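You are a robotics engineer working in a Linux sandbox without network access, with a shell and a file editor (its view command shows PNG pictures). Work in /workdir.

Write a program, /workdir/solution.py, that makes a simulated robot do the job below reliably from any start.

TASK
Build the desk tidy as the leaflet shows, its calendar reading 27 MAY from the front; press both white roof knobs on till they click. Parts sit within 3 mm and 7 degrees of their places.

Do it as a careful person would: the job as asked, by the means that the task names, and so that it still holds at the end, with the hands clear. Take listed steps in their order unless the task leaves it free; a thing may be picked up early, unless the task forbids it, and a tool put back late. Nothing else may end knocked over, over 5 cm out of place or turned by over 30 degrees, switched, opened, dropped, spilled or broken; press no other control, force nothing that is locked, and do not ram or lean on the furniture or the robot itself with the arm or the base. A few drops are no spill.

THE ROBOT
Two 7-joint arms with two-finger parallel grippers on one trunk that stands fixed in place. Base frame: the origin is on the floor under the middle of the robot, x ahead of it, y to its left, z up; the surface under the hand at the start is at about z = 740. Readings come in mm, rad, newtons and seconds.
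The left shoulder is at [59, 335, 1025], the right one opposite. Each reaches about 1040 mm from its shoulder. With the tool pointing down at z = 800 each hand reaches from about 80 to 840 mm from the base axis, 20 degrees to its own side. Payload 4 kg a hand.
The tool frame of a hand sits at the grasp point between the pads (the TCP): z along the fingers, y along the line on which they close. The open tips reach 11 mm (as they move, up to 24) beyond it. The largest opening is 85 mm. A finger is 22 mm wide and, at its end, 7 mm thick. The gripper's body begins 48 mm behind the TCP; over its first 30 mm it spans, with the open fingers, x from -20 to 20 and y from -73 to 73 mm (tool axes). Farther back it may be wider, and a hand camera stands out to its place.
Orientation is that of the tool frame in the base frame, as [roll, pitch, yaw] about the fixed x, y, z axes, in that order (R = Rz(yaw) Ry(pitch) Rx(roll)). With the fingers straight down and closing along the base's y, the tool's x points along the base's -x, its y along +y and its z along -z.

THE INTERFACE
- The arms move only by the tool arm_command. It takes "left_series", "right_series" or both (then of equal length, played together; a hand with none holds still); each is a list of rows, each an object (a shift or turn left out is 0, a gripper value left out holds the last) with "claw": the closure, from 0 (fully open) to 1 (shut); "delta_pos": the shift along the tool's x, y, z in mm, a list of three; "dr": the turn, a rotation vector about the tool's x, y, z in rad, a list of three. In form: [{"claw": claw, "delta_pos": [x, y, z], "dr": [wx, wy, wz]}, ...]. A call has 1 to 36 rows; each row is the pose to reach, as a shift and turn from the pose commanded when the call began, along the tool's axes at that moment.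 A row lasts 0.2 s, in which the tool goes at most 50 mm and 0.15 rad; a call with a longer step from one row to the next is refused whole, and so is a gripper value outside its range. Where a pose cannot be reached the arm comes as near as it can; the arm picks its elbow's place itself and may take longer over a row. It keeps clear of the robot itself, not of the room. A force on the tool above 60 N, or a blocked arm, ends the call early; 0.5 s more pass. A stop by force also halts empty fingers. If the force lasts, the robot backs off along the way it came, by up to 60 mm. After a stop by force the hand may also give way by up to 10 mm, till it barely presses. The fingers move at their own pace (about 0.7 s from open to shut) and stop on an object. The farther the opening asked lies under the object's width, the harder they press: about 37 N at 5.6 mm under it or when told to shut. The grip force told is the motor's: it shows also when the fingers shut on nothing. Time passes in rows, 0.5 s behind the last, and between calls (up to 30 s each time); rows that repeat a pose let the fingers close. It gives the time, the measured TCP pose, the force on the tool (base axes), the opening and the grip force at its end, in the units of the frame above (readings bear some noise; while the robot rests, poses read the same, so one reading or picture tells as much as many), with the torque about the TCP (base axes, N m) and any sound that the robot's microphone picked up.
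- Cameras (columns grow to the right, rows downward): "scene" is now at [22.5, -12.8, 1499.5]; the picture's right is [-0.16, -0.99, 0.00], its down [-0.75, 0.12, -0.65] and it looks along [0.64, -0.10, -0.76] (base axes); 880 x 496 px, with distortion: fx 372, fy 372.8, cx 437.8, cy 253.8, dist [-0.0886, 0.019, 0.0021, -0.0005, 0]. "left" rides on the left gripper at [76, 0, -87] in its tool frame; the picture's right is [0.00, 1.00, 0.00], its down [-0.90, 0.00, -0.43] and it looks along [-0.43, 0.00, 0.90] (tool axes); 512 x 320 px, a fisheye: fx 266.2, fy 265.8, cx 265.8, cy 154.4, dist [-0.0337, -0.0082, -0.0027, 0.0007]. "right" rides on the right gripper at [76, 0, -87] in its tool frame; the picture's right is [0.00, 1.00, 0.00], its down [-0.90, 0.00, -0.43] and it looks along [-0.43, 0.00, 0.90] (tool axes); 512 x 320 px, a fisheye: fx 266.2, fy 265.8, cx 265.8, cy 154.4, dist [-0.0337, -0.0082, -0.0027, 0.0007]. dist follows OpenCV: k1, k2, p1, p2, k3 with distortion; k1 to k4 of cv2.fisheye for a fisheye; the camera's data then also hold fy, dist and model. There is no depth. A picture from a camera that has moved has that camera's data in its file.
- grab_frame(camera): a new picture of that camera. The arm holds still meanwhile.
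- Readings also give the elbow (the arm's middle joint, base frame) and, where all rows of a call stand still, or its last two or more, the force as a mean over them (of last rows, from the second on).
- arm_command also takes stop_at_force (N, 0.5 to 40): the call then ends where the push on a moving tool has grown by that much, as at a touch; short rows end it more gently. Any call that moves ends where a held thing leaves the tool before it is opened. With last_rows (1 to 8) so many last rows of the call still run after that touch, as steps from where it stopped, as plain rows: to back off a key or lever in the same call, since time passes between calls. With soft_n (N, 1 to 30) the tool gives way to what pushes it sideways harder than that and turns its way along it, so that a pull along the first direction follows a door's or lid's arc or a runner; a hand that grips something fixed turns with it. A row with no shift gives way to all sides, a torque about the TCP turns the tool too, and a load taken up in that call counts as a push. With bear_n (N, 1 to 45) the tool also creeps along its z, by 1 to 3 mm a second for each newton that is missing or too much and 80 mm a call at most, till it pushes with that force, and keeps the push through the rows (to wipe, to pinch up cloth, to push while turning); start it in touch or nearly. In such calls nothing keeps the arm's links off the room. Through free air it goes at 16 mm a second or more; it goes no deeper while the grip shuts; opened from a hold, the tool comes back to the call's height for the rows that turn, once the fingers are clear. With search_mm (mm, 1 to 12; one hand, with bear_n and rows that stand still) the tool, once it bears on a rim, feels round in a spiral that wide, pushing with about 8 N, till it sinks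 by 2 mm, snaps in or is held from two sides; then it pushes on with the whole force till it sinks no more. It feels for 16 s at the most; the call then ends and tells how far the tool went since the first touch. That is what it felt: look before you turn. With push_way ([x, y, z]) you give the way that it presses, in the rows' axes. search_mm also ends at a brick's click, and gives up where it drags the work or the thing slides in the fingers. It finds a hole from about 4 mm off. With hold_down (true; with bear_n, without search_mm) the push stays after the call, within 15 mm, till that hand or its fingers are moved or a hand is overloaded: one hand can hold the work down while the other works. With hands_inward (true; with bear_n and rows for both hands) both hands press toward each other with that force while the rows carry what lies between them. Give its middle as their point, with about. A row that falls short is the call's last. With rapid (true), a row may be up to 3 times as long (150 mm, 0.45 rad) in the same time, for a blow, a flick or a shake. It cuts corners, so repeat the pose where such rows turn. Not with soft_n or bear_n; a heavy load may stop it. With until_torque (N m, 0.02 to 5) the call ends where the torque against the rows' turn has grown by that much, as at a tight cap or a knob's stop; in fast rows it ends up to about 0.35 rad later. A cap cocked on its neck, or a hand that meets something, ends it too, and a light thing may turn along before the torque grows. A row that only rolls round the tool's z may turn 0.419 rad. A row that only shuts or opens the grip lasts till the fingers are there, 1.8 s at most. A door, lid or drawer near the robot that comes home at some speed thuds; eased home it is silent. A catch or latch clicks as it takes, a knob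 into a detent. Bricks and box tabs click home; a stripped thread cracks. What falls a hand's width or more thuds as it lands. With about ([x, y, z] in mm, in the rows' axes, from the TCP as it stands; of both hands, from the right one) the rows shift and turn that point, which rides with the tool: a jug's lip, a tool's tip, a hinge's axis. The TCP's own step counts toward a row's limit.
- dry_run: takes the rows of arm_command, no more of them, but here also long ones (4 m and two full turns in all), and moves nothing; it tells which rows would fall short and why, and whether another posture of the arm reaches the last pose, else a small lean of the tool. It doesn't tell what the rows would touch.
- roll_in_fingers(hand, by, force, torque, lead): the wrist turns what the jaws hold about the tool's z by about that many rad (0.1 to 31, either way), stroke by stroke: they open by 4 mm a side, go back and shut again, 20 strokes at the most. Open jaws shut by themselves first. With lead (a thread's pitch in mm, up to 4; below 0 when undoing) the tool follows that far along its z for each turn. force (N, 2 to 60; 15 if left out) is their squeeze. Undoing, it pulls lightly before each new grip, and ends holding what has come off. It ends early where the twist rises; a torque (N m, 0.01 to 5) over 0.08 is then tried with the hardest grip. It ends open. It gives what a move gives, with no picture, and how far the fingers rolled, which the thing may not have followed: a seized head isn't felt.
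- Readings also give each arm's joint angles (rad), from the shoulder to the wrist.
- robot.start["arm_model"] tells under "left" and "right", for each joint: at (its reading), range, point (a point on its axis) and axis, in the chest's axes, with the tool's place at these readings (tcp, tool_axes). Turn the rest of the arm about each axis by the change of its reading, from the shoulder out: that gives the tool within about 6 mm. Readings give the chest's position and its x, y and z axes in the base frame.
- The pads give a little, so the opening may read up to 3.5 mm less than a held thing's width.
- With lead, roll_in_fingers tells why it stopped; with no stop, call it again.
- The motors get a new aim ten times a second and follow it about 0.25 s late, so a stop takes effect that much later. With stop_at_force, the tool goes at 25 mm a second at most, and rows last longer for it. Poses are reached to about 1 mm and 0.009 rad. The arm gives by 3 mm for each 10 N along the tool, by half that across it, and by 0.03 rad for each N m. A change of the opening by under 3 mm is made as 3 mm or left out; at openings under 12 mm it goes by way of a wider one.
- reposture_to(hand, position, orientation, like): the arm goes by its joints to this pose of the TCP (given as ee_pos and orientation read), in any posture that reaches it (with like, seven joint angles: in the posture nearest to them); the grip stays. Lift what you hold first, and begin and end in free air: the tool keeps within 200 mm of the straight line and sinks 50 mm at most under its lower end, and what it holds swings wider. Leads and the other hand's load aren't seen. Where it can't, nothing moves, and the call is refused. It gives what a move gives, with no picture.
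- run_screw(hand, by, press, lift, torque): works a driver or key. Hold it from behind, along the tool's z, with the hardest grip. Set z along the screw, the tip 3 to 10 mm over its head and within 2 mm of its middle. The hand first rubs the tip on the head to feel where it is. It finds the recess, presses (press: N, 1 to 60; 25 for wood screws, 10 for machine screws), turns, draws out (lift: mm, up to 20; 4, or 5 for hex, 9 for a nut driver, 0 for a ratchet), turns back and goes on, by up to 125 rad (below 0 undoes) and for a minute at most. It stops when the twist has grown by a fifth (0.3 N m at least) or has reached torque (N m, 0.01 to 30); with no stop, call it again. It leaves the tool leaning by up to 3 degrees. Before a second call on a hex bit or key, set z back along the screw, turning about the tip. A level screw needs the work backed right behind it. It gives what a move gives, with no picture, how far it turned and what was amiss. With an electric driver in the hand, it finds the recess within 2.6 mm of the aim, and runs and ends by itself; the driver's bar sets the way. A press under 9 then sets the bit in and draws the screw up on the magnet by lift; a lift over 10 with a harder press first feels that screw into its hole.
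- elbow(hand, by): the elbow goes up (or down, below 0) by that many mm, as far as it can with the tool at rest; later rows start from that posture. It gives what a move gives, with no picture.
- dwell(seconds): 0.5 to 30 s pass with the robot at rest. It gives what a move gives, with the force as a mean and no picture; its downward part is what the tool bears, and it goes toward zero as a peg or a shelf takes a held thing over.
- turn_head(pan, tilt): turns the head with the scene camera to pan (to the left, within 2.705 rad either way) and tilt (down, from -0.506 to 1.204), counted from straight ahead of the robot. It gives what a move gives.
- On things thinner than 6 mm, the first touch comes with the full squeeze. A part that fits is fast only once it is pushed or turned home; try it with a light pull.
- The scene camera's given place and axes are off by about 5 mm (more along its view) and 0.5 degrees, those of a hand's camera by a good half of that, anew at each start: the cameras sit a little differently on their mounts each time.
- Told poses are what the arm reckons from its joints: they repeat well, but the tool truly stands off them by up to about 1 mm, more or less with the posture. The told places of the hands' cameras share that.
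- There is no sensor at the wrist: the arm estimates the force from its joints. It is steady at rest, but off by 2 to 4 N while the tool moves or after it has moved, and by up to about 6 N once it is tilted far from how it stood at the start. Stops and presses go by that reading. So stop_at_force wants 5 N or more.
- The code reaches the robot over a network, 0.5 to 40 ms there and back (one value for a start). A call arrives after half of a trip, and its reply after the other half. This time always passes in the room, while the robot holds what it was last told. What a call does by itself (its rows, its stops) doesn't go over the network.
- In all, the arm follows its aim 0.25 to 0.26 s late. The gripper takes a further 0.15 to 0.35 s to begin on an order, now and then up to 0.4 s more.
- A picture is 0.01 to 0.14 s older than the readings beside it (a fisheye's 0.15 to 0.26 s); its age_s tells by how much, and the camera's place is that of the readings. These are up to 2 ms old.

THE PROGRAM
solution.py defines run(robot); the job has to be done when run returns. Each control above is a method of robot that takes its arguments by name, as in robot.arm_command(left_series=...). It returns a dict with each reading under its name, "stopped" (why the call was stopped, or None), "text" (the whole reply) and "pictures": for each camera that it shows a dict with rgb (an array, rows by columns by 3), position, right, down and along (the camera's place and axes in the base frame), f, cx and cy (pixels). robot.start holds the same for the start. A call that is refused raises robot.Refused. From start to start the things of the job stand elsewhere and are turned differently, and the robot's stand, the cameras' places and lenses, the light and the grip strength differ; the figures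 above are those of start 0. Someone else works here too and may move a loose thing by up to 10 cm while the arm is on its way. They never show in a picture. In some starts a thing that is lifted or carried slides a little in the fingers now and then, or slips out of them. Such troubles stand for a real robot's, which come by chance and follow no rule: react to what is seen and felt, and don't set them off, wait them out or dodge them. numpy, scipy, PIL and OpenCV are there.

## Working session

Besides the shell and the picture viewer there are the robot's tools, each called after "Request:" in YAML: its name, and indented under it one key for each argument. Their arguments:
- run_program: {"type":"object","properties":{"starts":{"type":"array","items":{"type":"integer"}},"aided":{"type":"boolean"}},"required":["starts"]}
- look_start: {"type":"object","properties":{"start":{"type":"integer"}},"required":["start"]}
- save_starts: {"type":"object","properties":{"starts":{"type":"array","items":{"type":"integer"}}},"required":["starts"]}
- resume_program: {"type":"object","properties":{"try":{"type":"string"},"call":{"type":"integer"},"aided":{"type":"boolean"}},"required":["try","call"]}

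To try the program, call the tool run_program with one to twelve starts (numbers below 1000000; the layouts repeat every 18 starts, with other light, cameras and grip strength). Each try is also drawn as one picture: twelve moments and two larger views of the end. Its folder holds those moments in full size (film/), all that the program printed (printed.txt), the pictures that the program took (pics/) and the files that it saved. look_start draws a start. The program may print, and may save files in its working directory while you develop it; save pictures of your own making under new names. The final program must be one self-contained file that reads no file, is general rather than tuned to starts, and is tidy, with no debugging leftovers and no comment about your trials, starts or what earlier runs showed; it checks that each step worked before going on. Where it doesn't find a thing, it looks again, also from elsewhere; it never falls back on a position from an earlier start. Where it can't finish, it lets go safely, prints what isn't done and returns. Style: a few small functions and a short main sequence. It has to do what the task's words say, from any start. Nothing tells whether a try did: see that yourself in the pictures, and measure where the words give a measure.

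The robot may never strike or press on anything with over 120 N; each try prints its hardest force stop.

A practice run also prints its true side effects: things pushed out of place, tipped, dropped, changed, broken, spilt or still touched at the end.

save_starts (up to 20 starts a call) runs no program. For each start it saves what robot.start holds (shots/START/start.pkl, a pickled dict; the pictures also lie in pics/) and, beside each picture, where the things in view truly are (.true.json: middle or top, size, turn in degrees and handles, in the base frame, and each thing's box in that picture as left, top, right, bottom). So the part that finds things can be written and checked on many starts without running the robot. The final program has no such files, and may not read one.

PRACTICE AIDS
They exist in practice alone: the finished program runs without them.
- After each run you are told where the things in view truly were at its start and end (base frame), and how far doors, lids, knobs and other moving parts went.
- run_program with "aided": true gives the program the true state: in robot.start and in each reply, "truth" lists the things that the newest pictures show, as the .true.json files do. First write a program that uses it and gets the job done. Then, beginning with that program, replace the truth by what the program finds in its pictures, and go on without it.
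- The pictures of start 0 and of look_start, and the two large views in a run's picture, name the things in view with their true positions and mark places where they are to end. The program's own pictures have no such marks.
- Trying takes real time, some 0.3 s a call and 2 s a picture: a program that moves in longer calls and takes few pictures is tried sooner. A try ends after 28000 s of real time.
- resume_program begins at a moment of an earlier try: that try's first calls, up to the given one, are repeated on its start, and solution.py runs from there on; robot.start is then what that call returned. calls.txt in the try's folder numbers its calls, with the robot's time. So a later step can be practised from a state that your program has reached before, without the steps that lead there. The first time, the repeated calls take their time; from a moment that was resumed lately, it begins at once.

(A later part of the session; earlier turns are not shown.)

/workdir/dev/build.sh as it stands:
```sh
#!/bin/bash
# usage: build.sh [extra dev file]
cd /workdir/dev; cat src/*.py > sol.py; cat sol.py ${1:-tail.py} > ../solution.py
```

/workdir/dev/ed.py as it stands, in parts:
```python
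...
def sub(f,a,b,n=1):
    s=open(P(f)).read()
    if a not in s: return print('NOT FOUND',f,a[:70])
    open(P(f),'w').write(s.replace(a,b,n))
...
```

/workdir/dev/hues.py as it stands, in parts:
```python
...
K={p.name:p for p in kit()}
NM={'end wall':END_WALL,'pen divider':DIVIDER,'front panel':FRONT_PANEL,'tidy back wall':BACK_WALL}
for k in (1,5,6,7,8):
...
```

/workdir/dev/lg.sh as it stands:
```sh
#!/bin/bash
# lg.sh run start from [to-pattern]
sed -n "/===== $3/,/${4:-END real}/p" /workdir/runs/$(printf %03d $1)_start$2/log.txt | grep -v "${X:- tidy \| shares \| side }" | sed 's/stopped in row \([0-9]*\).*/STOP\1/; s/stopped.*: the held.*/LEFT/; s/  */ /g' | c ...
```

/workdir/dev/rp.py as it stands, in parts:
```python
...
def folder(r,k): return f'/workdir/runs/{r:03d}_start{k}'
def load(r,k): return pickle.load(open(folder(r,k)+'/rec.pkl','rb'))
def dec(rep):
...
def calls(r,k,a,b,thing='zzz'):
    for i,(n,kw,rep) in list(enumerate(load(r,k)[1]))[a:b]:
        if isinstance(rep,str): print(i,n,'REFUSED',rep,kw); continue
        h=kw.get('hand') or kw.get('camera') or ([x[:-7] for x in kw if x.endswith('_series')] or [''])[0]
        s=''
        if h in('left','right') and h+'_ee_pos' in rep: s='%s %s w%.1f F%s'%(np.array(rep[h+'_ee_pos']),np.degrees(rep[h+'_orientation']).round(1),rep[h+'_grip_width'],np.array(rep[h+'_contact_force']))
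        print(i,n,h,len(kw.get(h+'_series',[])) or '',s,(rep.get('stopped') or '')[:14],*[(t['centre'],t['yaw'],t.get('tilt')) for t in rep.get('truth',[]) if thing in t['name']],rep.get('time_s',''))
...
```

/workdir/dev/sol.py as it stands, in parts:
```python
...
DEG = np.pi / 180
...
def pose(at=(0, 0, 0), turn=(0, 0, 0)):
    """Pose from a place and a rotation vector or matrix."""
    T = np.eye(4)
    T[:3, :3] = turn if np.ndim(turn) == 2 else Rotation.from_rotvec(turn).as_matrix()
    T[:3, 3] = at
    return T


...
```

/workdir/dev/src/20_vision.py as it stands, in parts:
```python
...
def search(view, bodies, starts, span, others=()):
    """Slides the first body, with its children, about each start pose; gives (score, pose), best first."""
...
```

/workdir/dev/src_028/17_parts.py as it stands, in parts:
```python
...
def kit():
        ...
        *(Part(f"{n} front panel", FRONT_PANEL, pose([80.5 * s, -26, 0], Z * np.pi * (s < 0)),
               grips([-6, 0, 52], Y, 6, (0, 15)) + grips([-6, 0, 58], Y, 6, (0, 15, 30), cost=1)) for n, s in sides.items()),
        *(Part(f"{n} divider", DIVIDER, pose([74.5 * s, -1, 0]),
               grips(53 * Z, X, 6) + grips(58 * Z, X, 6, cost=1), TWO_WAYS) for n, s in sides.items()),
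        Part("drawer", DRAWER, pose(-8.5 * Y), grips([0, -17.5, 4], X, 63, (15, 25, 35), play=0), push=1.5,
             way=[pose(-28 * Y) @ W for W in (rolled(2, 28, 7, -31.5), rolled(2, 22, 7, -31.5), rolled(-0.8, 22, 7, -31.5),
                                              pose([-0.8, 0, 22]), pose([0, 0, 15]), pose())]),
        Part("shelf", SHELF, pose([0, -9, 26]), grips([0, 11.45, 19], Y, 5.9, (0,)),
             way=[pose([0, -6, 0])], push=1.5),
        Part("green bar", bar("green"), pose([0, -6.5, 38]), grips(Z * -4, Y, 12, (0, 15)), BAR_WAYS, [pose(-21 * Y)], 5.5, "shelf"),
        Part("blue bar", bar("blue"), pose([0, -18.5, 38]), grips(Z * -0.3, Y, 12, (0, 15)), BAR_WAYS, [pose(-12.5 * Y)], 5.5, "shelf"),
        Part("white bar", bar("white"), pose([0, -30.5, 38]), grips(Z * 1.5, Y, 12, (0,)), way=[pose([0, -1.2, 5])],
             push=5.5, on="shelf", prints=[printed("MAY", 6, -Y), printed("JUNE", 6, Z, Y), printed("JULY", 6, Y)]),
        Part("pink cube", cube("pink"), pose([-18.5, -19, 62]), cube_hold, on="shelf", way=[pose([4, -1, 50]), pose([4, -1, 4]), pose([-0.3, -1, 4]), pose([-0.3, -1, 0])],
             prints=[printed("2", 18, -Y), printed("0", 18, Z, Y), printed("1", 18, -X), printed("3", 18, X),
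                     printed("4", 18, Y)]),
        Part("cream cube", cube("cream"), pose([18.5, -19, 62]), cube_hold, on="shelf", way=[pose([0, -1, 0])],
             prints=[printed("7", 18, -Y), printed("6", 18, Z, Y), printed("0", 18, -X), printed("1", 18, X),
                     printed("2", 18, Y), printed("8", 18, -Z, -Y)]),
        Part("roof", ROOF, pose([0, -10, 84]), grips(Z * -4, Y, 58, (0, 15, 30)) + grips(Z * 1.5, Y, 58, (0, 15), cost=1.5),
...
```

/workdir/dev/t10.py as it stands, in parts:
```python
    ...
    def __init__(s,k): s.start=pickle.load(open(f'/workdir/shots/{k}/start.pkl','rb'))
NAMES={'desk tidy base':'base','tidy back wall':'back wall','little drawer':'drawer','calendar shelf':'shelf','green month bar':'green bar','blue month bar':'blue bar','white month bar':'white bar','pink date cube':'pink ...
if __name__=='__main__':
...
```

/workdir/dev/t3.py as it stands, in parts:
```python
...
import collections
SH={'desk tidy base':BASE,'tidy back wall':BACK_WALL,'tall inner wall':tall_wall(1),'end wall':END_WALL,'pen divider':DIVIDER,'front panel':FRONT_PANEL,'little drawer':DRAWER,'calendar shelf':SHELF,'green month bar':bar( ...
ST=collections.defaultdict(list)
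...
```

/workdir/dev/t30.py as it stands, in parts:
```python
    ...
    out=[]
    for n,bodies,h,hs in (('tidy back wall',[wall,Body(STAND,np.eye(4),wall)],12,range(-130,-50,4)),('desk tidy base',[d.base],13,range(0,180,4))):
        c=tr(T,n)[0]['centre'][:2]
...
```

```bash
cd /workdir/dev; ./lg.sh 28 405 shelf "=====.green" | cut -c1-130; echo; ./lg.sh 28 411 shelf "=====.green" | cut -c1-130; echo; ./lg.sh 28 410 "white bar" "=====.pink" | cut -c1-130
```

```text
463@761 ===== shelf
471@777 settle shelf 0.80 0.75 0.95 [ 843.79 -239.1 756.99] [-0. 0. 1.]
471@777 plan shelf right slack 15.00 w 74.00 final False tilts [35. 35.]
476@789 settle shelf 0.83 0.75 0.96 [ 843.72 -239.2 757.04] [-0. -0. 1.]
479@797 STOPPED arm_command STOP1
479@797 grip 74.00 0.00
479@797 missed STOP1
481@801 MISHAP the fingers missed it
487@806 settle shelf 0.46 0.43 0.78 [ 861.69 -214.83 757.01] [-0. 0. 1.]
493@814 settle shelf 0.86 0.78 0.97 [ 876.36 -218.56 756.94] [-0. -0. 1.]
493@814 plan shelf right slack -15.00 w 5.90 final False tilts [45. 45.]
496@820 settle shelf 0.84 0.76 0.97 [ 876.37 -218.49 756.94] [-0. -0. 1.]
499@830 grip 5.90 6.10
506@840 held [0.7 0.78 0.78] 0.83 [ 0.04 -0.16 0.35 -0.11 0. -0.07]
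518@859 settle shelf 0.87 0.84 0.94 [431.08 232.34 757.02] [-0. -0. 1.]
518@859 plan shelf left slack 0.00 w 5.90 final True tilts [0. 0.]
521@863 settle shelf 0.90 0.84 0.95 [431.09 232.16 757.03] [ 0. -0. 1.]
524@868 grip 5.90 6.10
542@893 held [0.76 0.76 0.76] 0.95 [-0. 0. 0. -0. -0. 0.]
544@902 lower (0,0) 12.30 [-1.1 0.3 2.8] STOP36
548@905 held [0.18 0.26 0.4 ] 0.85 [ 5.38 -9.02 -0.09 -0.01 -0.05 29.22]
557@926 held [0.34 0.96 0.94] 0.85 [-2.41 6.57 0.11 0.04 0.14 12.06]
562@932 MISHAP it does not go in
569@940 settle shelf 0.80 0.79 0.95 [432.34 231.83 757.03] [-0. -0. 1.]
569@940 plan shelf left slack 0.00 w 5.90 final True tilts [0. 0.]
572@943 settle shelf 0.86 0.80 0.94 [432.45 231.93 757.05] [-0. -0. 1.]
575@948 grip 5.90 6.10
592@972 held [0.66 0.79 0.79] 0.95 [ 0.18 -0.55 -0.01 -0.12 0.03 0.04]
595@982 lower (0,0) -0.17 [-1.4 -0.2 3.2] None
606@1001 push [0.07 0.05 0.27] None
613@1006 SITS shelf 0.77 [ 0.48 -0.28 0.3 -0.01 -0.14 0.43]
613@1006 ===== green bar

525@892 ===== shelf
533@904 settle shelf 0.94 0.90 0.76 [ 656.83 -548.49 757.05] [ 0. -0. 1.]
533@904 plan shelf right slack 0.00 w 5.90 final True tilts [0. 0.]
536@912 settle shelf 0.93 0.89 0.82 [ 656.98 -548.27 757.18] [-0. -0. 1.]
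539@917 grip 5.90 6.00
556@951 held [0.64 0.82 0.82] 0.88 [ 0.14 -0.08 0.4 0.02 -0.03 0.1 ]
559@962 lower (0,0) 10.41 [ 0.5 -0.8 3.5] STOP4
563@964 held [0.2 0.21 0.41] 0.77 [ 3.08 -2.59 0.01 -0.05 0.04 28.7 ]
572@989 held [0.4 0.61 0.96] 0.91 [ 2.13 -1.22 0.2 -0.1 -0.18 6.59]
577@996 MISHAP it does not go in
584@1004 settle shelf 0.90 0.87 0.94 [ 456.08 -235.15 756.91] [0. 0. 1.]
584@1004 plan shelf left slack 0.00 w 5.90 final True tilts [0. 0.]
588@1014 settle shelf 0.87 0.78 0.94 [ 456. -235.27 756.89] [0. 0. 1.]
591@1020 grip 5.90 6.00
608@1047 held [0.51 0.76 0.76] 0.89 [ 0.45 1.88 -0.04 0.05 -0.03 0.47]
611@1057 lower (0,0) -0.17 [-2.3 -0.2 4.7] None
621@1076 push [-0.47 0.23 0.14] None
628@1081 SITS shelf 0.80 [ 0.53 -0.56 0.6 0.61 -0.21 0.08]
628@1081 ===== green bar

593@959 ===== white bar
601@968 settle white bar 0.84 0.82 0.54 [ 413.29 -340.77 746.01] [-0. 0. 1.]
601@968 prints white bar 0.77 -0.01 0
601@968 plan white bar right slack 0.00 w 12 final True tilts [0. 0.]
604@972 settle white bar 0.89 0.82 0.61 [ 413.21 -340.93 745.93] [0. 0. 1.]
607@976 grip 12 12.00
623@997 held [0.73 0.84 0.84] 0.60 [-0.16 -0.57 -0.22 -0.03 0.02 0.03]
625@1005 lower (0,0) 6.99 [-0.1 0.2 1.4] STOP29
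629@1007 held [0.46 0.57 0.37] 0.21 [ 0.77 -0.1 -0.18 -0.01 0.07 1.39]
631@1010 lower (0,0) 6.78 [-1. -0.4 2.5] STOP6
635@1013 held [0.43 0.56 0.32] 0.20 [ 0.82 -1.83 -0.14 -0.01 -0.1 3.89]
637@1016 lower (0.80,0.00) 8.02 [-0.4 0. 0.7] STOP7
641@1019 held [0.31 0.46 0.45] 0.20 [ 0.72 -0.05 0.02 0. -0.04 3.04]
643@1022 lower (0.00,0.80) 7.77 [-1.6 1.5 0.7] STOP7
647@1025 held [0.44 0.48 0.41] 0.24 [-0. 0. 0. 0. 0. -0.]
649@1028 lower (-0.80,0.00) 7.65 [-1.2 0.8 2.4] STOP5
653@1030 held [0.44 0.47 0.38] 0.19 [-0. 0. 0. 0. 0. -0.]
655@1033 lower (-0.00,-0.80) 7.43 [-1.7 -0.5 0.8] STOP6
659@1036 held [0.37 0.41 0.57] 0.23 [ 9.89 -13.56 0.13 -0.01 -0.07 -25.3 ]
666@1054 held [0.22 0.23 1. ] 0.42 [-15.04 10.62 0.19 0.03 0.1 23.88]
671@1060 MISHAP it does not go in
679@1074 settle white bar 0.89 0.86 0.58 [324.79 195.69 746.01] [-0. 0. 1.]
679@1074 prints white bar 0.70 -0.04 0
679@1074 plan white bar left slack 0.00 w 12 final True tilts [0. 0.]
682@1078 settle white bar 0.61 0.05 0.43 [324.79 195.69 746.01] [-0. 0. 1.]
682@1078 MISHAP it is not as it was
688@1084 settle white bar 0.18 0.18 0.12 [303.53 190.76 746. ] [-0. -0. 1.]
688@1084 promise 0.51 [237.26 195.44 749. ]
691@1087 locate 1.99
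694@1094 locate 1.78
697@1106 locate 1.67
697@1106 settle white bar 0.91 0.89 0.45 [243.78 194.62 745.97] [-0. 0. 1.]
697@1106 prints white bar 0.97 -0.11 5
697@1106 plan white bar right slack 0.00 w 12 final True tilts [0. 0.]
702@1120 settle white bar 0.88 0.84 0.49 [243.84 194.54 745.98] [-0. 0. 1.]
705@1124 grip 12 12.00
721@1155 held [0.65 0.77 0.39] 0.49 [ 0.83 -0.65 -0.17 -0.05 -0.07 0.06]
723@1162 lower (0,0) 0.51 [-1.4 0.6 0. ] None
731@1169 prints white bar 0.36 0.00 0
731@1169 SITS white bar 0.73 [-0.6 -0.78 -0.43 0.04 0.14 -0.71]
731@1169 ===== pink cube
```

```bash
cd /workdir/dev; cat > t54.py <<'E'
import glob,re,collections,os
S=collections.defaultdict(list)
for f in sorted(glob.glob('/workdir/runs/02[2-9]_*/log.txt')+glob.glob('/workdir/runs/03*/log.txt')):
    tag=re.findall(r'(\d+)_start(\d+)',f)[0]; part=None; first=True
    for l in open(f):
        if '=====' in l: part=l.split('===== ')[1].strip(); first=True
        m=re.search(r' lower \((.*?)\) (\S+)',l)
        if m and first:
            first=False; S[part].append((tag,float(m[2])))
for p,L in S.items():
    bad=[('%s_%s'%t,h) for t,h in L if h>(4.5 if 'knob' in p else 3.2)]
    print(p,len(L),len(bad),bad if len(bad)<14 else np if 0 else [h for _,h in bad])
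E
python3 t54.py | cut -c1-330
```

```text
back wall 26 2 [('026_67', 6.77), ('027_322', 8.11)]
left tall wall 24 4 [('027_306', 4.97), ('027_309', 8.79), ('028_406', 36.29), ('028_409', 8.91)]
right tall wall 24 0 []
left end wall 24 2 [('027_318', 7.91), ('028_400', 6.86)]
right end wall 24 1 [('027_306', 8.28)]
left front panel 24 2 [('027_316', 44.08), ('027_318', 48.53)]
right front panel 24 0 []
left divider 23 0 []
right divider 23 0 []
drawer 22 0 []
shelf 22 4 [('027_322', 72.26), ('027_323', 57.92), ('028_405', 12.3), ('028_411', 10.41)]
green bar 21 0 []
blue bar 21 0 []
white bar 19 3 [('027_313', 6.44), ('028_405', 6.23), ('028_410', 6.99)]
pink cube 18 0 []
cream cube 18 7 [('027_311', 39.97), ('027_313', 39.7), ('027_318', 38.76), ('028_403', 39.11), ('028_405', 39.83), ('028_409', 38.07), ('028_411', 38.58)]
roof 18 0 []
left knob 18 2 [('027_318', 11.47), ('027_320', 12.61)]
right knob 17 1 [('027_320', 12.0)]
flower 16 0 []
```

```bash
cd /workdir/dev; for k in 400 401 402 403 404 405 407 408 409 410 411; do echo $k $(grep "SITS.*\(shelf\|green\|blue\|white\)" ../runs/028_start$k/log.txt | sed 's/.*SITS//; s/  */ /g' | tr '\n' '|'); done; python3 - <<'E'
from rp import *
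calls(28,411,555,565,'shelf'); calls(28,405,541,549,'shelf')
E
X=zzz ./lg.sh 28 403 "cream cube" "=====.roof"; X=zzz ./lg.sh 28 411 "cream cube" "=====.roof"
```

```text
400 shelf 0.76 [-0.19 -0.29 0.22 0.06 -0.06 -0.02]| green bar 0.89 [-1.51 0.66 0.01 0.92 0.15 0.13]| blue bar 0.91 [-0.16 0.8 -0.77 -0.14 0.05 0.24]| white bar 0.80 [-0.21 -0.91 1.06 -0.34 0.92 -0.25]|
401 shelf 0.77 [-0.24 0.39 0.46 0.39 0.22 -0.12]| green bar 0.80 [-0.57 0.96 -0.87 0.05 0.09 0.04]| blue bar 0.81 [ 0.06 0.92 -0.73 0.65 -0.02 -0.24]| white bar 0.80 [-0.38 -0.3 -1. 0.04 0.12 -0.15]|
402 shelf 0.79 [ 0.36 -0.03 0.53 0.32 -0.08 -0.36]| green bar 0.97 [-0.36 -0.7 0.14 0.98 -0.05 -0.6 ]| blue bar 0.86 [-1.4 0.09 0.73 1.01 -0.07 -0.24]| white bar 0.89 [-1.15 -1.08 -0.15 -0.19 -0.84 0.11]|
403 shelf 0.73 [ 0.92 0.59 -0.69 0.01 -0.25 0.05]| green bar 0.93 [ 0.97 0.75 -0.16 0.89 -0.15 -0.03]| blue bar 0.77 [-0.13 0.74 0.59 0.46 -0.06 0.12]| white bar 0.88 [ 1.21 -0.98 0.25 0.02 -0.1 -0.12]|
404 shelf 0.80 [ 0.68 -0.48 0.62 0.37 -0.06 0.3 ]| green bar 0.96 [ 0.21 0.27 0.28 0.44 -0.01 0.17]| blue bar 0.88 [ 0.15 0.66 -0.38 0.47 0.18 0.28]| white bar 0.64 [ 0.79 -1.32 0.2 -0.31 0.06 0.02]|
405 shelf 0.77 [ 0.48 -0.28 0.3 -0.01 -0.14 0.43]| green bar 0.69 [ 0.17 -0.36 -0.74 0.06 0.2 0.15]| blue bar 0.71 [ 0.19 -1.15 -0.75 -0.23 0.31 0.09]| white bar 0.83 [ 1.58 -0.98 0.17 0.02 -0.08 0.62]|
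407 shelf 0.83 [ 0.04 0.12 0.41 0.43 -0.24 -0.41]| green bar 0.95 [ 0.13 -0.35 0.03 0.15 0.06 -0.27]| blue bar 0.80 [ 1.11 -0.02 -0.39 -0.01 -0.16 -0.11]| white bar 0.73 [ 0.33 -1.26 0.91 -0.48 0.1 -0.3 ]|
408 shelf 0.81 [0.06 0.17 0.44 0.22 0.07 0.01]| green bar 0.95 [-0.03 -0.25 0.37 1.29 0.04 -0.29]| blue bar 0.92 [ 0.64 -0.38 -0.73 -1.19 0.15 -0.06]| white bar 0.93 [ 0.07 -0.71 -0.19 -0.03 -0.31 0.27]|
409 shelf 0.82 [ 0.04 -0.81 0.46 0.22 -0.23 -0.44]| green bar 0.86 [ 0.63 0.46 0.09 0.71 -0.36 -0.12]| blue bar 0.89 [ 0.53 -0.24 -0.74 -1.21 -0.16 -0.55]| white bar 0.77 [ 0.35 -1.74 -0.1 -0.56 0. -0.19]|
410 shelf 0.84 [ 0.13 0.46 0.31 0.3 -0.3 -0.41]| green bar 0.91 [ 0.31 0.6 -0.36 0.27 -0.12 0.03]| blue bar 0.87 [ 0.19 -0.75 -0.32 0.01 -0.1 0.29]| white bar 0.73 [-0.6 -0.78 -0.43 0.04 0.14 -0.71]|
411 shelf 0.80 [ 0.53 -0.56 0.6 0.61 -0.21 0.08]| green bar 0.57 [-3.15 -2.57 4.86 -0.17 0.3 0.46]| blue bar 0.94 [-0.1 0.07 -0.87 -1.5 0.11 0.38]| white bar 0.82 [-0.1 -1.59 0.13 -0.28 -0.1 0.07]|
555 grab_frame left    ([466.0, 38.0, 888.0], -90.0, 0) 
556 arm_command right 2 [478.6  38.9 917.7] [-179.9   -0.1  -90.3] w6.0 F[1.3 0.3 0.3]  ([467.0, 39.0, 891.0], -90.0, 0) 952.6
557 arm_command right 36 [478.8  41.5 833.3] [-179.9    0.6  -90. ] w6.0 F[0.4 2.6 6.3]  ([467.0, 40.0, 812.0], -90.0, 35) 960.4
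558 arm_command right 4 [479.6  41.8 832.8] [179.8   1.  -89.9] w6.0 F[ 0.5 -0.8  3.5] stopped in row ([468.0, 40.0, 812.0], -89.0, 34) 961.9
559 dwell     ([468.0, 40.0, 812.0], -89.0, 34) 962.9
560 grab_frame right    ([468.0, 40.0, 812.0], -89.0, 34) 
561 dwell     ([468.0, 40.0, 812.0], -89.0, 34) 964.5
562 grab_frame left    ([468.0, 40.0, 812.0], -89.0, 34) 
563 arm_command right 19 [479.9  41.4 925.3] [-180.     0.9  -90. ] w6.0 F[ 2.5  1.6 -3.2]  ([468.0, 40.0, 904.0], -90.0, 35) 969.2
564 reposture_to left  [ 260.1   40.1 1085.4] [-179.6   36.8 -179.7] w84.9 F[ 1.2 -3.6 -1.4]  ([468.0, 40.0, 904.0], -90.0, 35) 972.4
541 grab_frame right    ([536.0, 13.0, 888.0], -90.0, 0) 
542 arm_command left 2 [546.5  13.  916.1] [-179.7   -0.1  -90. ] w6.1 F[-0.9  0.9 -0.2]  ([536.0, 13.0, 890.0], -90.0, 0) 894.5
543 arm_command left 36 [547.6  14.1 834. ] [-180.     0.1  -89.9] w6.1 F[-1.1  0.3  2.8] stopped in row ([537.0, 13.0, 815.0], -89.0, 43) 902.3
544 dwell     ([536.0, 13.0, 815.0], -90.0, 43) 903.4
545 grab_frame left    ([536.0, 13.0, 815.0], -90.0, 43) 
546 dwell     ([536.0, 13.0, 815.0], -90.0, 43) 904.7
547 grab_frame right    ([536.0, 13.0, 815.0], -90.0, 43) 
548 arm_command left 17 [547.   13.1 918.4] [-179.9    0.   -89.9] w6.1 F[-0.8 -1.9 -0.2]  ([536.0, 12.0, 899.0], -90.0, 44) 909.0
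687@1068 ===== cream cube
694@1079 settle cream cube 0.84 0.76 0.73 [ 474.07 -345.19 763.95] [ 0. -0. 1.]
694@1079 prints cream cube 1.32 -0.14 12
694@1079 handover -0.29 [408. 292. 910.] [ 0. 0.71 -0.71] [-0. -0.71 -0.71]
694@1079 plan cream cube left slack 0.00 w 36 final True tilts [0. 0.]
694@1079 plan cream cube right slack 0.00 w 36.00 final False tilts [0. 0.]
697@1086 settle cream cube 0.72 0.55 0.77 [ 474.09 -345.29 763.99] [ 0. -1. -0.]
700@1091 grip 36.00 36.00
709@1108 held [0.28 0.46 0.39] 0.43 [ 0.27 -1.07 0.48 0.09 0.06 1.24]
714@1115 held [0.42 0.47 0.49] 0.54 [ 0. 0. 0. -0. 0. 0.]
717@1122 grip 36 36.00
728@1137 tidy 0.75 [0.7 0.8 0.9 0.7 0.8 0.8 0.9 0.7 0.8 0.7 0.4 0.5 0.9 0.9 0.8 0.8] [408.79 68.24 752.67] -98.24
735@1153 tidy 0.77 [0.7 0.8 0.9 0.8 0.9 0.8 0.9 0.7 0.8 0.8 0.7 0.5 0.9 0.8 0.8 0.8] [408.5 68.19 752.6 ] -98.23
737@1154 held [0.6 0.72 0.7 ] 0.86 [1.14 1.98 0.58 0.1 0.05 1.02]
739@1159 lower (0,0) 39.11 [-2.5 3.1 1.2] STOP18
741@1160 tidy 0.78 [0.8 0.8 0.9 0.7 0.9 0.8 1. 0.7 0.9 0.8 0.6 0.5 0.7 0.6 0.7 0.7] [408.65 68.04 752.65] -98.22
743@1162 held [0.67 0.73 0.71] 0.79 [-0.64 -1.27 -0.03 -0.03 -0.01 -0.31]
745@1167 lower (0,0) -0.19 [-1.7 1.8 4.3] None
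751@1173 tidy 0.78 [0.9 0.8 0.8 0.7 0.9 0.8 0.9 0.6 0.8 0.7 0. 0.4 0. 0. 0. 0.7] [408.97 68.29 752.74] -98.22
753@1174 prints cream cube 1.07 -0.00 0
753@1174 SITS cream cube 0.87 [ 1.3 -0.11 -0.01 0.19 -0.16 -0.35]
753@1174 ===== roof
863@1423 ===== cream cube
870@1436 settle cream cube 0.96 0.93 0.77 [ 608.62 -442.92 763.95] [0. 0. 1.]
870@1436 prints cream cube 1.40 -0.16 12
870@1436 handover -1.16 [480. 256. 910.] [ 0. 0.71 -0.71] [-0. -0.71 -0.71]
870@1436 plan cream cube left slack 0.00 w 36 final True tilts [0. 0.]
870@1436 plan cream cube right slack 0.00 w 36.00 final False tilts [0. 0.]
873@1442 settle cream cube 0.85 0.74 0.81 [ 608.76 -443.26 764.04] [ 0. -1. 0.]
876@1447 grip 36.00 36.00
884@1462 held [0.18 0.68 0.67] 0.51 [ 1.85 3.21 0.4 0.01 0.09 -0.46]
889@1469 held [0.62 0.61 0.62] 0.51 [-0. 0. 0. -0. -0. 0.]
892@1476 grip 36 36.00
903@1491 tidy 0.76 [0.7 0.8 0.9 0.7 0.9 0.8 0.9 0.7 0.8 0.8 0.9 0.7 0.8 0.7 0.7 0.6] [483.37 38.2 753.08] -90.34
910@1506 tidy 0.75 [0.6 0.8 0.9 0.7 0.8 0.8 0.9 0.7 0.9 0.8 0.9 0.7 0.9 0.8 0.7 0.7] [483.24 38.23 753.04] -90.34
912@1507 held [0.53 0.63 0.63] 0.73 [ 2.25 3.66 0.03 0.02 -0.03 0.95]
915@1509 tidy 0.75 [0.6 0.8 0.9 0.7 0.9 0.8 1. 0.7 0.8 0.8 1. 0.7 0.8 0.8 0.7 0.7] [483.13 38.24 753.02] -90.30
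917@1511 held [0.63 0.66 0.7 ] 0.75 [ 0. -0. -0. 0. -0. 0.]
919@1516 lower (0,0) 38.58 [-1.8 0.1 1.3] STOP18
921@1518 tidy 0.77 [0.7 0.9 0.5 0.8 0.9 0.8 1. 0.7 0.7 0.8 0. 0.2 0.6 0.3 0.9 0. ] [482.92 38.43 752.28] -90.33
923@1519 held [0.65 0.75 0.7 ] 0.74 [-0.91 -1.51 0.16 -0.01 0.05 0.11]
925@1524 lower (0,0) 0.68 [-1.4 0.9 5.8] None
931@1530 tidy 0.80 [0.9 0.8 0.8 0.8 0.9 0.8 1. 0.8 0.9 0.7 0. 0.3 0. 0. 0. 0.9] [482.99 38.19 752.78] -90.25
933@1531 prints cream cube 1.16 0.08 0
933@1531 SITS cream cube 0.81 [ 1.23 -0.08 -0.02 -0.02 -0.04 0.23]
933@1531 ===== roof
```

```bash
cd /workdir/dev; cat stats.py | head -30; cat > judge.py <<'E'
# last true pose of each part, in the tidy's frame, from the recorded truth
from rp import *
import glob,re
PL={'tidy back wall':[(0,24,784)],'little drawer':[(0,-14,765)],'calendar shelf':[(0,-9,796)],'green month bar':[(0,-6.5,791)],'blue month bar':[(0,-18.5,791)],'white month bar':[(0,-30.5,791)],'pink date cube':[(-18.5,-19,815)],'cream date cube':[(18.5,-19,815)],'tidy roof':[(0,-10,840)],
 'tall inner wall':[(-37.75,-1,799),(37.75,-1,799)],'end wall':[(-108.5,-1,784),(108.5,-1,784)],'front panel':[(-80.5,-26,788),(80.5,-26,788)],'pen divider':[(-74.5,-1,788),(74.5,-1,788)]}
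for f in sorted(glob.glob('/workdir/runs/%03d_*'%int(sys.argv[1]))):
    st,rec=pickle.load(open(f+'/rec.pkl','rb')); last={}; base=None
    for i,(n,kw,rep) in enumerate(rec):
        if isinstance(rep,str): continue
        T=rep.get('truth',[]); b=[t for t in T if t['name']=='desk tidy base']; w=[t for t in T if t['name']=='tidy back wall']
        if not b or not w: continue
        a=np.radians(b[0]['yaw']); Rm=np.array([[np.cos(a),np.sin(a)],[-np.sin(a),np.cos(a)]])
        if (Rm@np.subtract(w[0]['centre'],b[0]['centre'])[:2])[1]<0: Rm=-Rm
        for t in T:
            p=np.r_[Rm@np.subtract(t['centre'],b[0]['centre'])[:2],t['centre'][2]]
            k=t['name']+(' L' if p[0]<0 else ' R')*(len(PL.get(t['name'],[]))==2 or 'knob' in t['name'])
            last[k]=(i,p,(t['yaw']-b[0]['yaw']+45)%90-45,t.get('tilt'),t['name'])
    out=[]
    for k,(i,p,y,tl,n) in last.items():
        if n in PL:
            e=min((p-np.array(q) for q in PL[n]),key=np.linalg.norm)
            if np.linalg.norm(e)>2.2 or abs(y)>3: out.append('%s@%d %s %d tilt %s'%(k,i,e.round(1),y,tl))
        elif n!='desk tidy base' and len(sys.argv)>2: out.append('%s@%d %s'%(k,i,p.round()))
    print(f[-3:],*out,sep=' | ')
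E
python3 judge.py 28 1 | cut -c1-400
```

```text
import sys,re,glob
r=int(sys.argv[1]); what=sys.argv[2].split(',')
for f in sorted(glob.glob(f'/workdir/runs/{r:03d}_start*/log.txt')):
    part=''; out=[]
    for l in open(f):
        w=l.replace('[',' ').replace(']',' ').split()
        if len(w)<2: continue
        if w[1]=='=====': part=' '.join(w[2:])
        if w[1]=='held' and 'held' in what:
            t=list(map(float,w[-6:]))
            if max(map(abs,t[:2]))>2.5 or abs(t[5])>2.5: out.append(f'{w[0]} {part} held {t[0]:.1f},{t[1]:.1f},{t[5]:.1f}')
        if w[1]=='SITS' and 'sits' in what:
            t=list(map(float,w[-7:]))
            if t[0]<.55 or max(map(abs,t[1:4]))>1.2 or max(map(abs,t[4:]))>2: out.append(f'{w[0]} {part} SITS '+','.join('%.1f'%x for x in t))
        if w[1]=='lower' and 'lower' in what and float(w[3])>1.6: out.append(f'{w[0]} {part} lower {w[2]} {w[3]}')
        if w[1]=='push' and 'push' in what and max(abs(float(x)) for x in w[2:5])>1.2: out.append(f'{w[0]} {part} push '+','.join(w[2:5]))
        if w[1] in('MISHAP','BAD','SOUND','missed','CRASH','SHORT') and 'bad' in what: out.append(f'{w[0]} {part} '+' '.join(w[1:9]))
    print(f.split('/')[-2][4:],'; '.join(out))
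400
401
402 | white month bar@1005 [-2.1 -1.4  0. ] 0 tilt 0
403
404
405
406 | tidy back wall@984 [ -3.7 -19.5 -28. ] 3 tilt 90 | tall inner wall L@984 [ -3.2 105.3 -21. ] 5 tilt 90 | end wall L@984 [-1.8 88.5 -6. ] 3 tilt 90 | front panel L@984 [ -2.2 118.4 -35. ] 3 tilt 90 | pen divider L@984 [ -2.8  98.2 -10. ] 3 tilt 90 | little drawer@984 [-341.8  -47.2  -13. ] 8 tilt 0 | calendar shelf@984 [ -77.8 -134.2  -39. ] 2 tilt 0 | green month bar@984 [-203.9  -30.2  -45.
407
408 | pink date cube@801 [259.5  24.  -57. ] -45 tilt 0
409
410
411
```

```bash
cd /workdir/dev; python3 - <<'E'
from ed import *
sub('17_parts.py','''             way=[pose([0, -6, 0])], push=1.5),''','''             way=[pose([0, -6, 42], 20 * DEG * Y) @ pose(-3 * Z), pose([0, -6, 38]), pose([0, -6, 0])], push=1.5),''')
sub('17_parts.py','way=[pose([0, -1.2, 5])]','way=[pose([0, -2.5, 5])]')
E
./build.sh; cat > /tmp/mm.sh <<'E'
cd /workdir/dev; (timeout 550 python3 mock.py $1 0 1 2 3 4 5 6 7 8 > /tmp/m0.txt 2>&1 &  timeout 550 python3 mock.py $1 9 10 11 12 13 14 15 16 17 > /tmp/m1.txt 2>&1; wait); cat /tmp/m0.txt /tmp/m1.txt | grep -v "NO WATCHER.*knob" | cut -c1-200
E
ONLY=shelf sh /tmp/mm.sh MISHAP,travel,plan,watch
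```

```text
   plan back wall right slack -15.0 w 6 final True tilts [30. 30.]
   watch back wall d 306 face 0.88 up 0.47
   watch shelf d 285 face 0.88 up 0.47
0 OK sim 163 calls 82
   watch back wall d 306 face 0.72 up 0.47
   plan shelf right slack 0.0 w 5.9 final False tilts [20. 20.]
   watch shelf d 285 face 0.85 up 0.47
1 OK sim 194 calls 101
   plan back wall left slack 3.0 w 6 final True tilts [50. 50.]
   watch back wall d 270 face 0.83 up 0.47
   watch shelf d 329 face 0.74 up 0.67
2 OK sim 159 calls 78
   watch back wall d 352 face 0.74 up 0.67
   watch shelf d 329 face 0.74 up 0.67
3 OK sim 150 calls 78
   plan back wall left slack 0.0 w 6 final True tilts [30. 30.]
   watch back wall d 270 face 0.87 up 0.47
   plan shelf right slack 0.0 w 5.9 final False tilts [35. 35.]
   watch shelf d 219 face 0.26 up 0.84
4 OK sim 189 calls 98
   watch back wall d 306 face 0.68 up 0.47
   watch shelf d 219 face 0.27 up 0.84
5 OK sim 164 calls 77
   plan back wall left slack 3.0 w 6 final True tilts [50. 50.]
   watch back wall d 270 face 0.84 up 0.47
   plan shelf right slack 0.0 w 50.0 final False tilts [20. 20.]
   watch shelf d 285 face 0.84 up 0.47
6 OK sim 218 calls 107
   watch back wall d 306 face 0.79 up 0.47
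   watch shelf d 329 face 0.74 up 0.67
7 OK sim 157 calls 81
   watch back wall d 305 face 0.86 up 0.47
   watch shelf d 219 face 0.20 up 0.84
8 OK sim 171 calls 80
   watch back wall d 306 face 0.88 up 0.47
   plan shelf right slack 0.0 w 50.0 final False tilts [35. 35.]
   watch shelf d 329 face 0.83 up 0.47
9 OK sim 181 calls 93
   watch back wall d 306 face 0.82 up 0.47
   watch shelf d 219 face 0.20 up 0.84
10 OK sim 170 calls 77
   watch back wall d 306 face 0.82 up 0.47
   watch shelf d 219 face 0.28 up 0.84
11 OK sim 169 calls 78
   plan back wall left slack 6.0 w 6 final True tilts [16. 15.]
   watch back wall d 270 face 0.83 up 0.47
   watch shelf d 329 face 0.74 up 0.67
12 OK sim 158 calls 81
   plan back wall left slack 0.0 w 6 final True tilts [40. 40.]
   watch back wall d 270 face 0.85 up 0.47
   watch shelf d 219 face 0.30 up 0.84
13 OK sim 169 calls 79
   watch back wall d 306 face 0.88 up 0.47
   watch shelf d 219 face 0.30 up 0.84
14 OK sim 140 calls 66
   plan back wall left slack 0.0 w 6 final True tilts [30. 30.]
   watch back wall d 270 face 0.76 up 0.47
   watch shelf d 219 face 0.27 up 0.84
15 OK sim 191 calls 81
   plan back wall left slack 0.0 w 6 final True tilts [40. 40.]
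   watch back wall d 270 face 0.77 up 0.47
   watch shelf d 219 face 0.26 up 0.84
16 OK sim 181 calls 81
   plan back wall right slack -15.0 w 6 final True tilts [30. 30.]
   watch back wall d 270 face 0.84 up 0.47
   watch shelf d 219 face 0.25 up 0.84
17 OK sim 166 calls 79
```

```bash
cd /workdir/dev; cp src/17_parts.py /tmp/17.py; sed -i 's/pose(\[0, -6, 42\], 20 \* DEG \* Y) @ pose(-3 \* Z), pose(\[0, -6, 38\]), //' src/17_parts.py; ./build.sh;  ONLY=shelf sh /tmp/mm.sh watch | grep "watch shelf" | awk '{printf "%s/%s ",$4,$6}'; echo; cp /tmp/17.py src/17_parts.py; ./build.sh; grep -c "20 \* DEG \* Y" sol.py
```

```text
285/0.88 329/0.74 285/0.88 285/0.88 329/0.14 285/0.88 285/0.88 329/0.72 285/0.87 285/0.88 329/0.74 285/0.88 285/0.88 329/0.68 285/0.88 285/0.88 285/0.88 285/0.88 
1
```

```bash
cd /workdir/dev; ./build.sh
```

```text
(no output)
```

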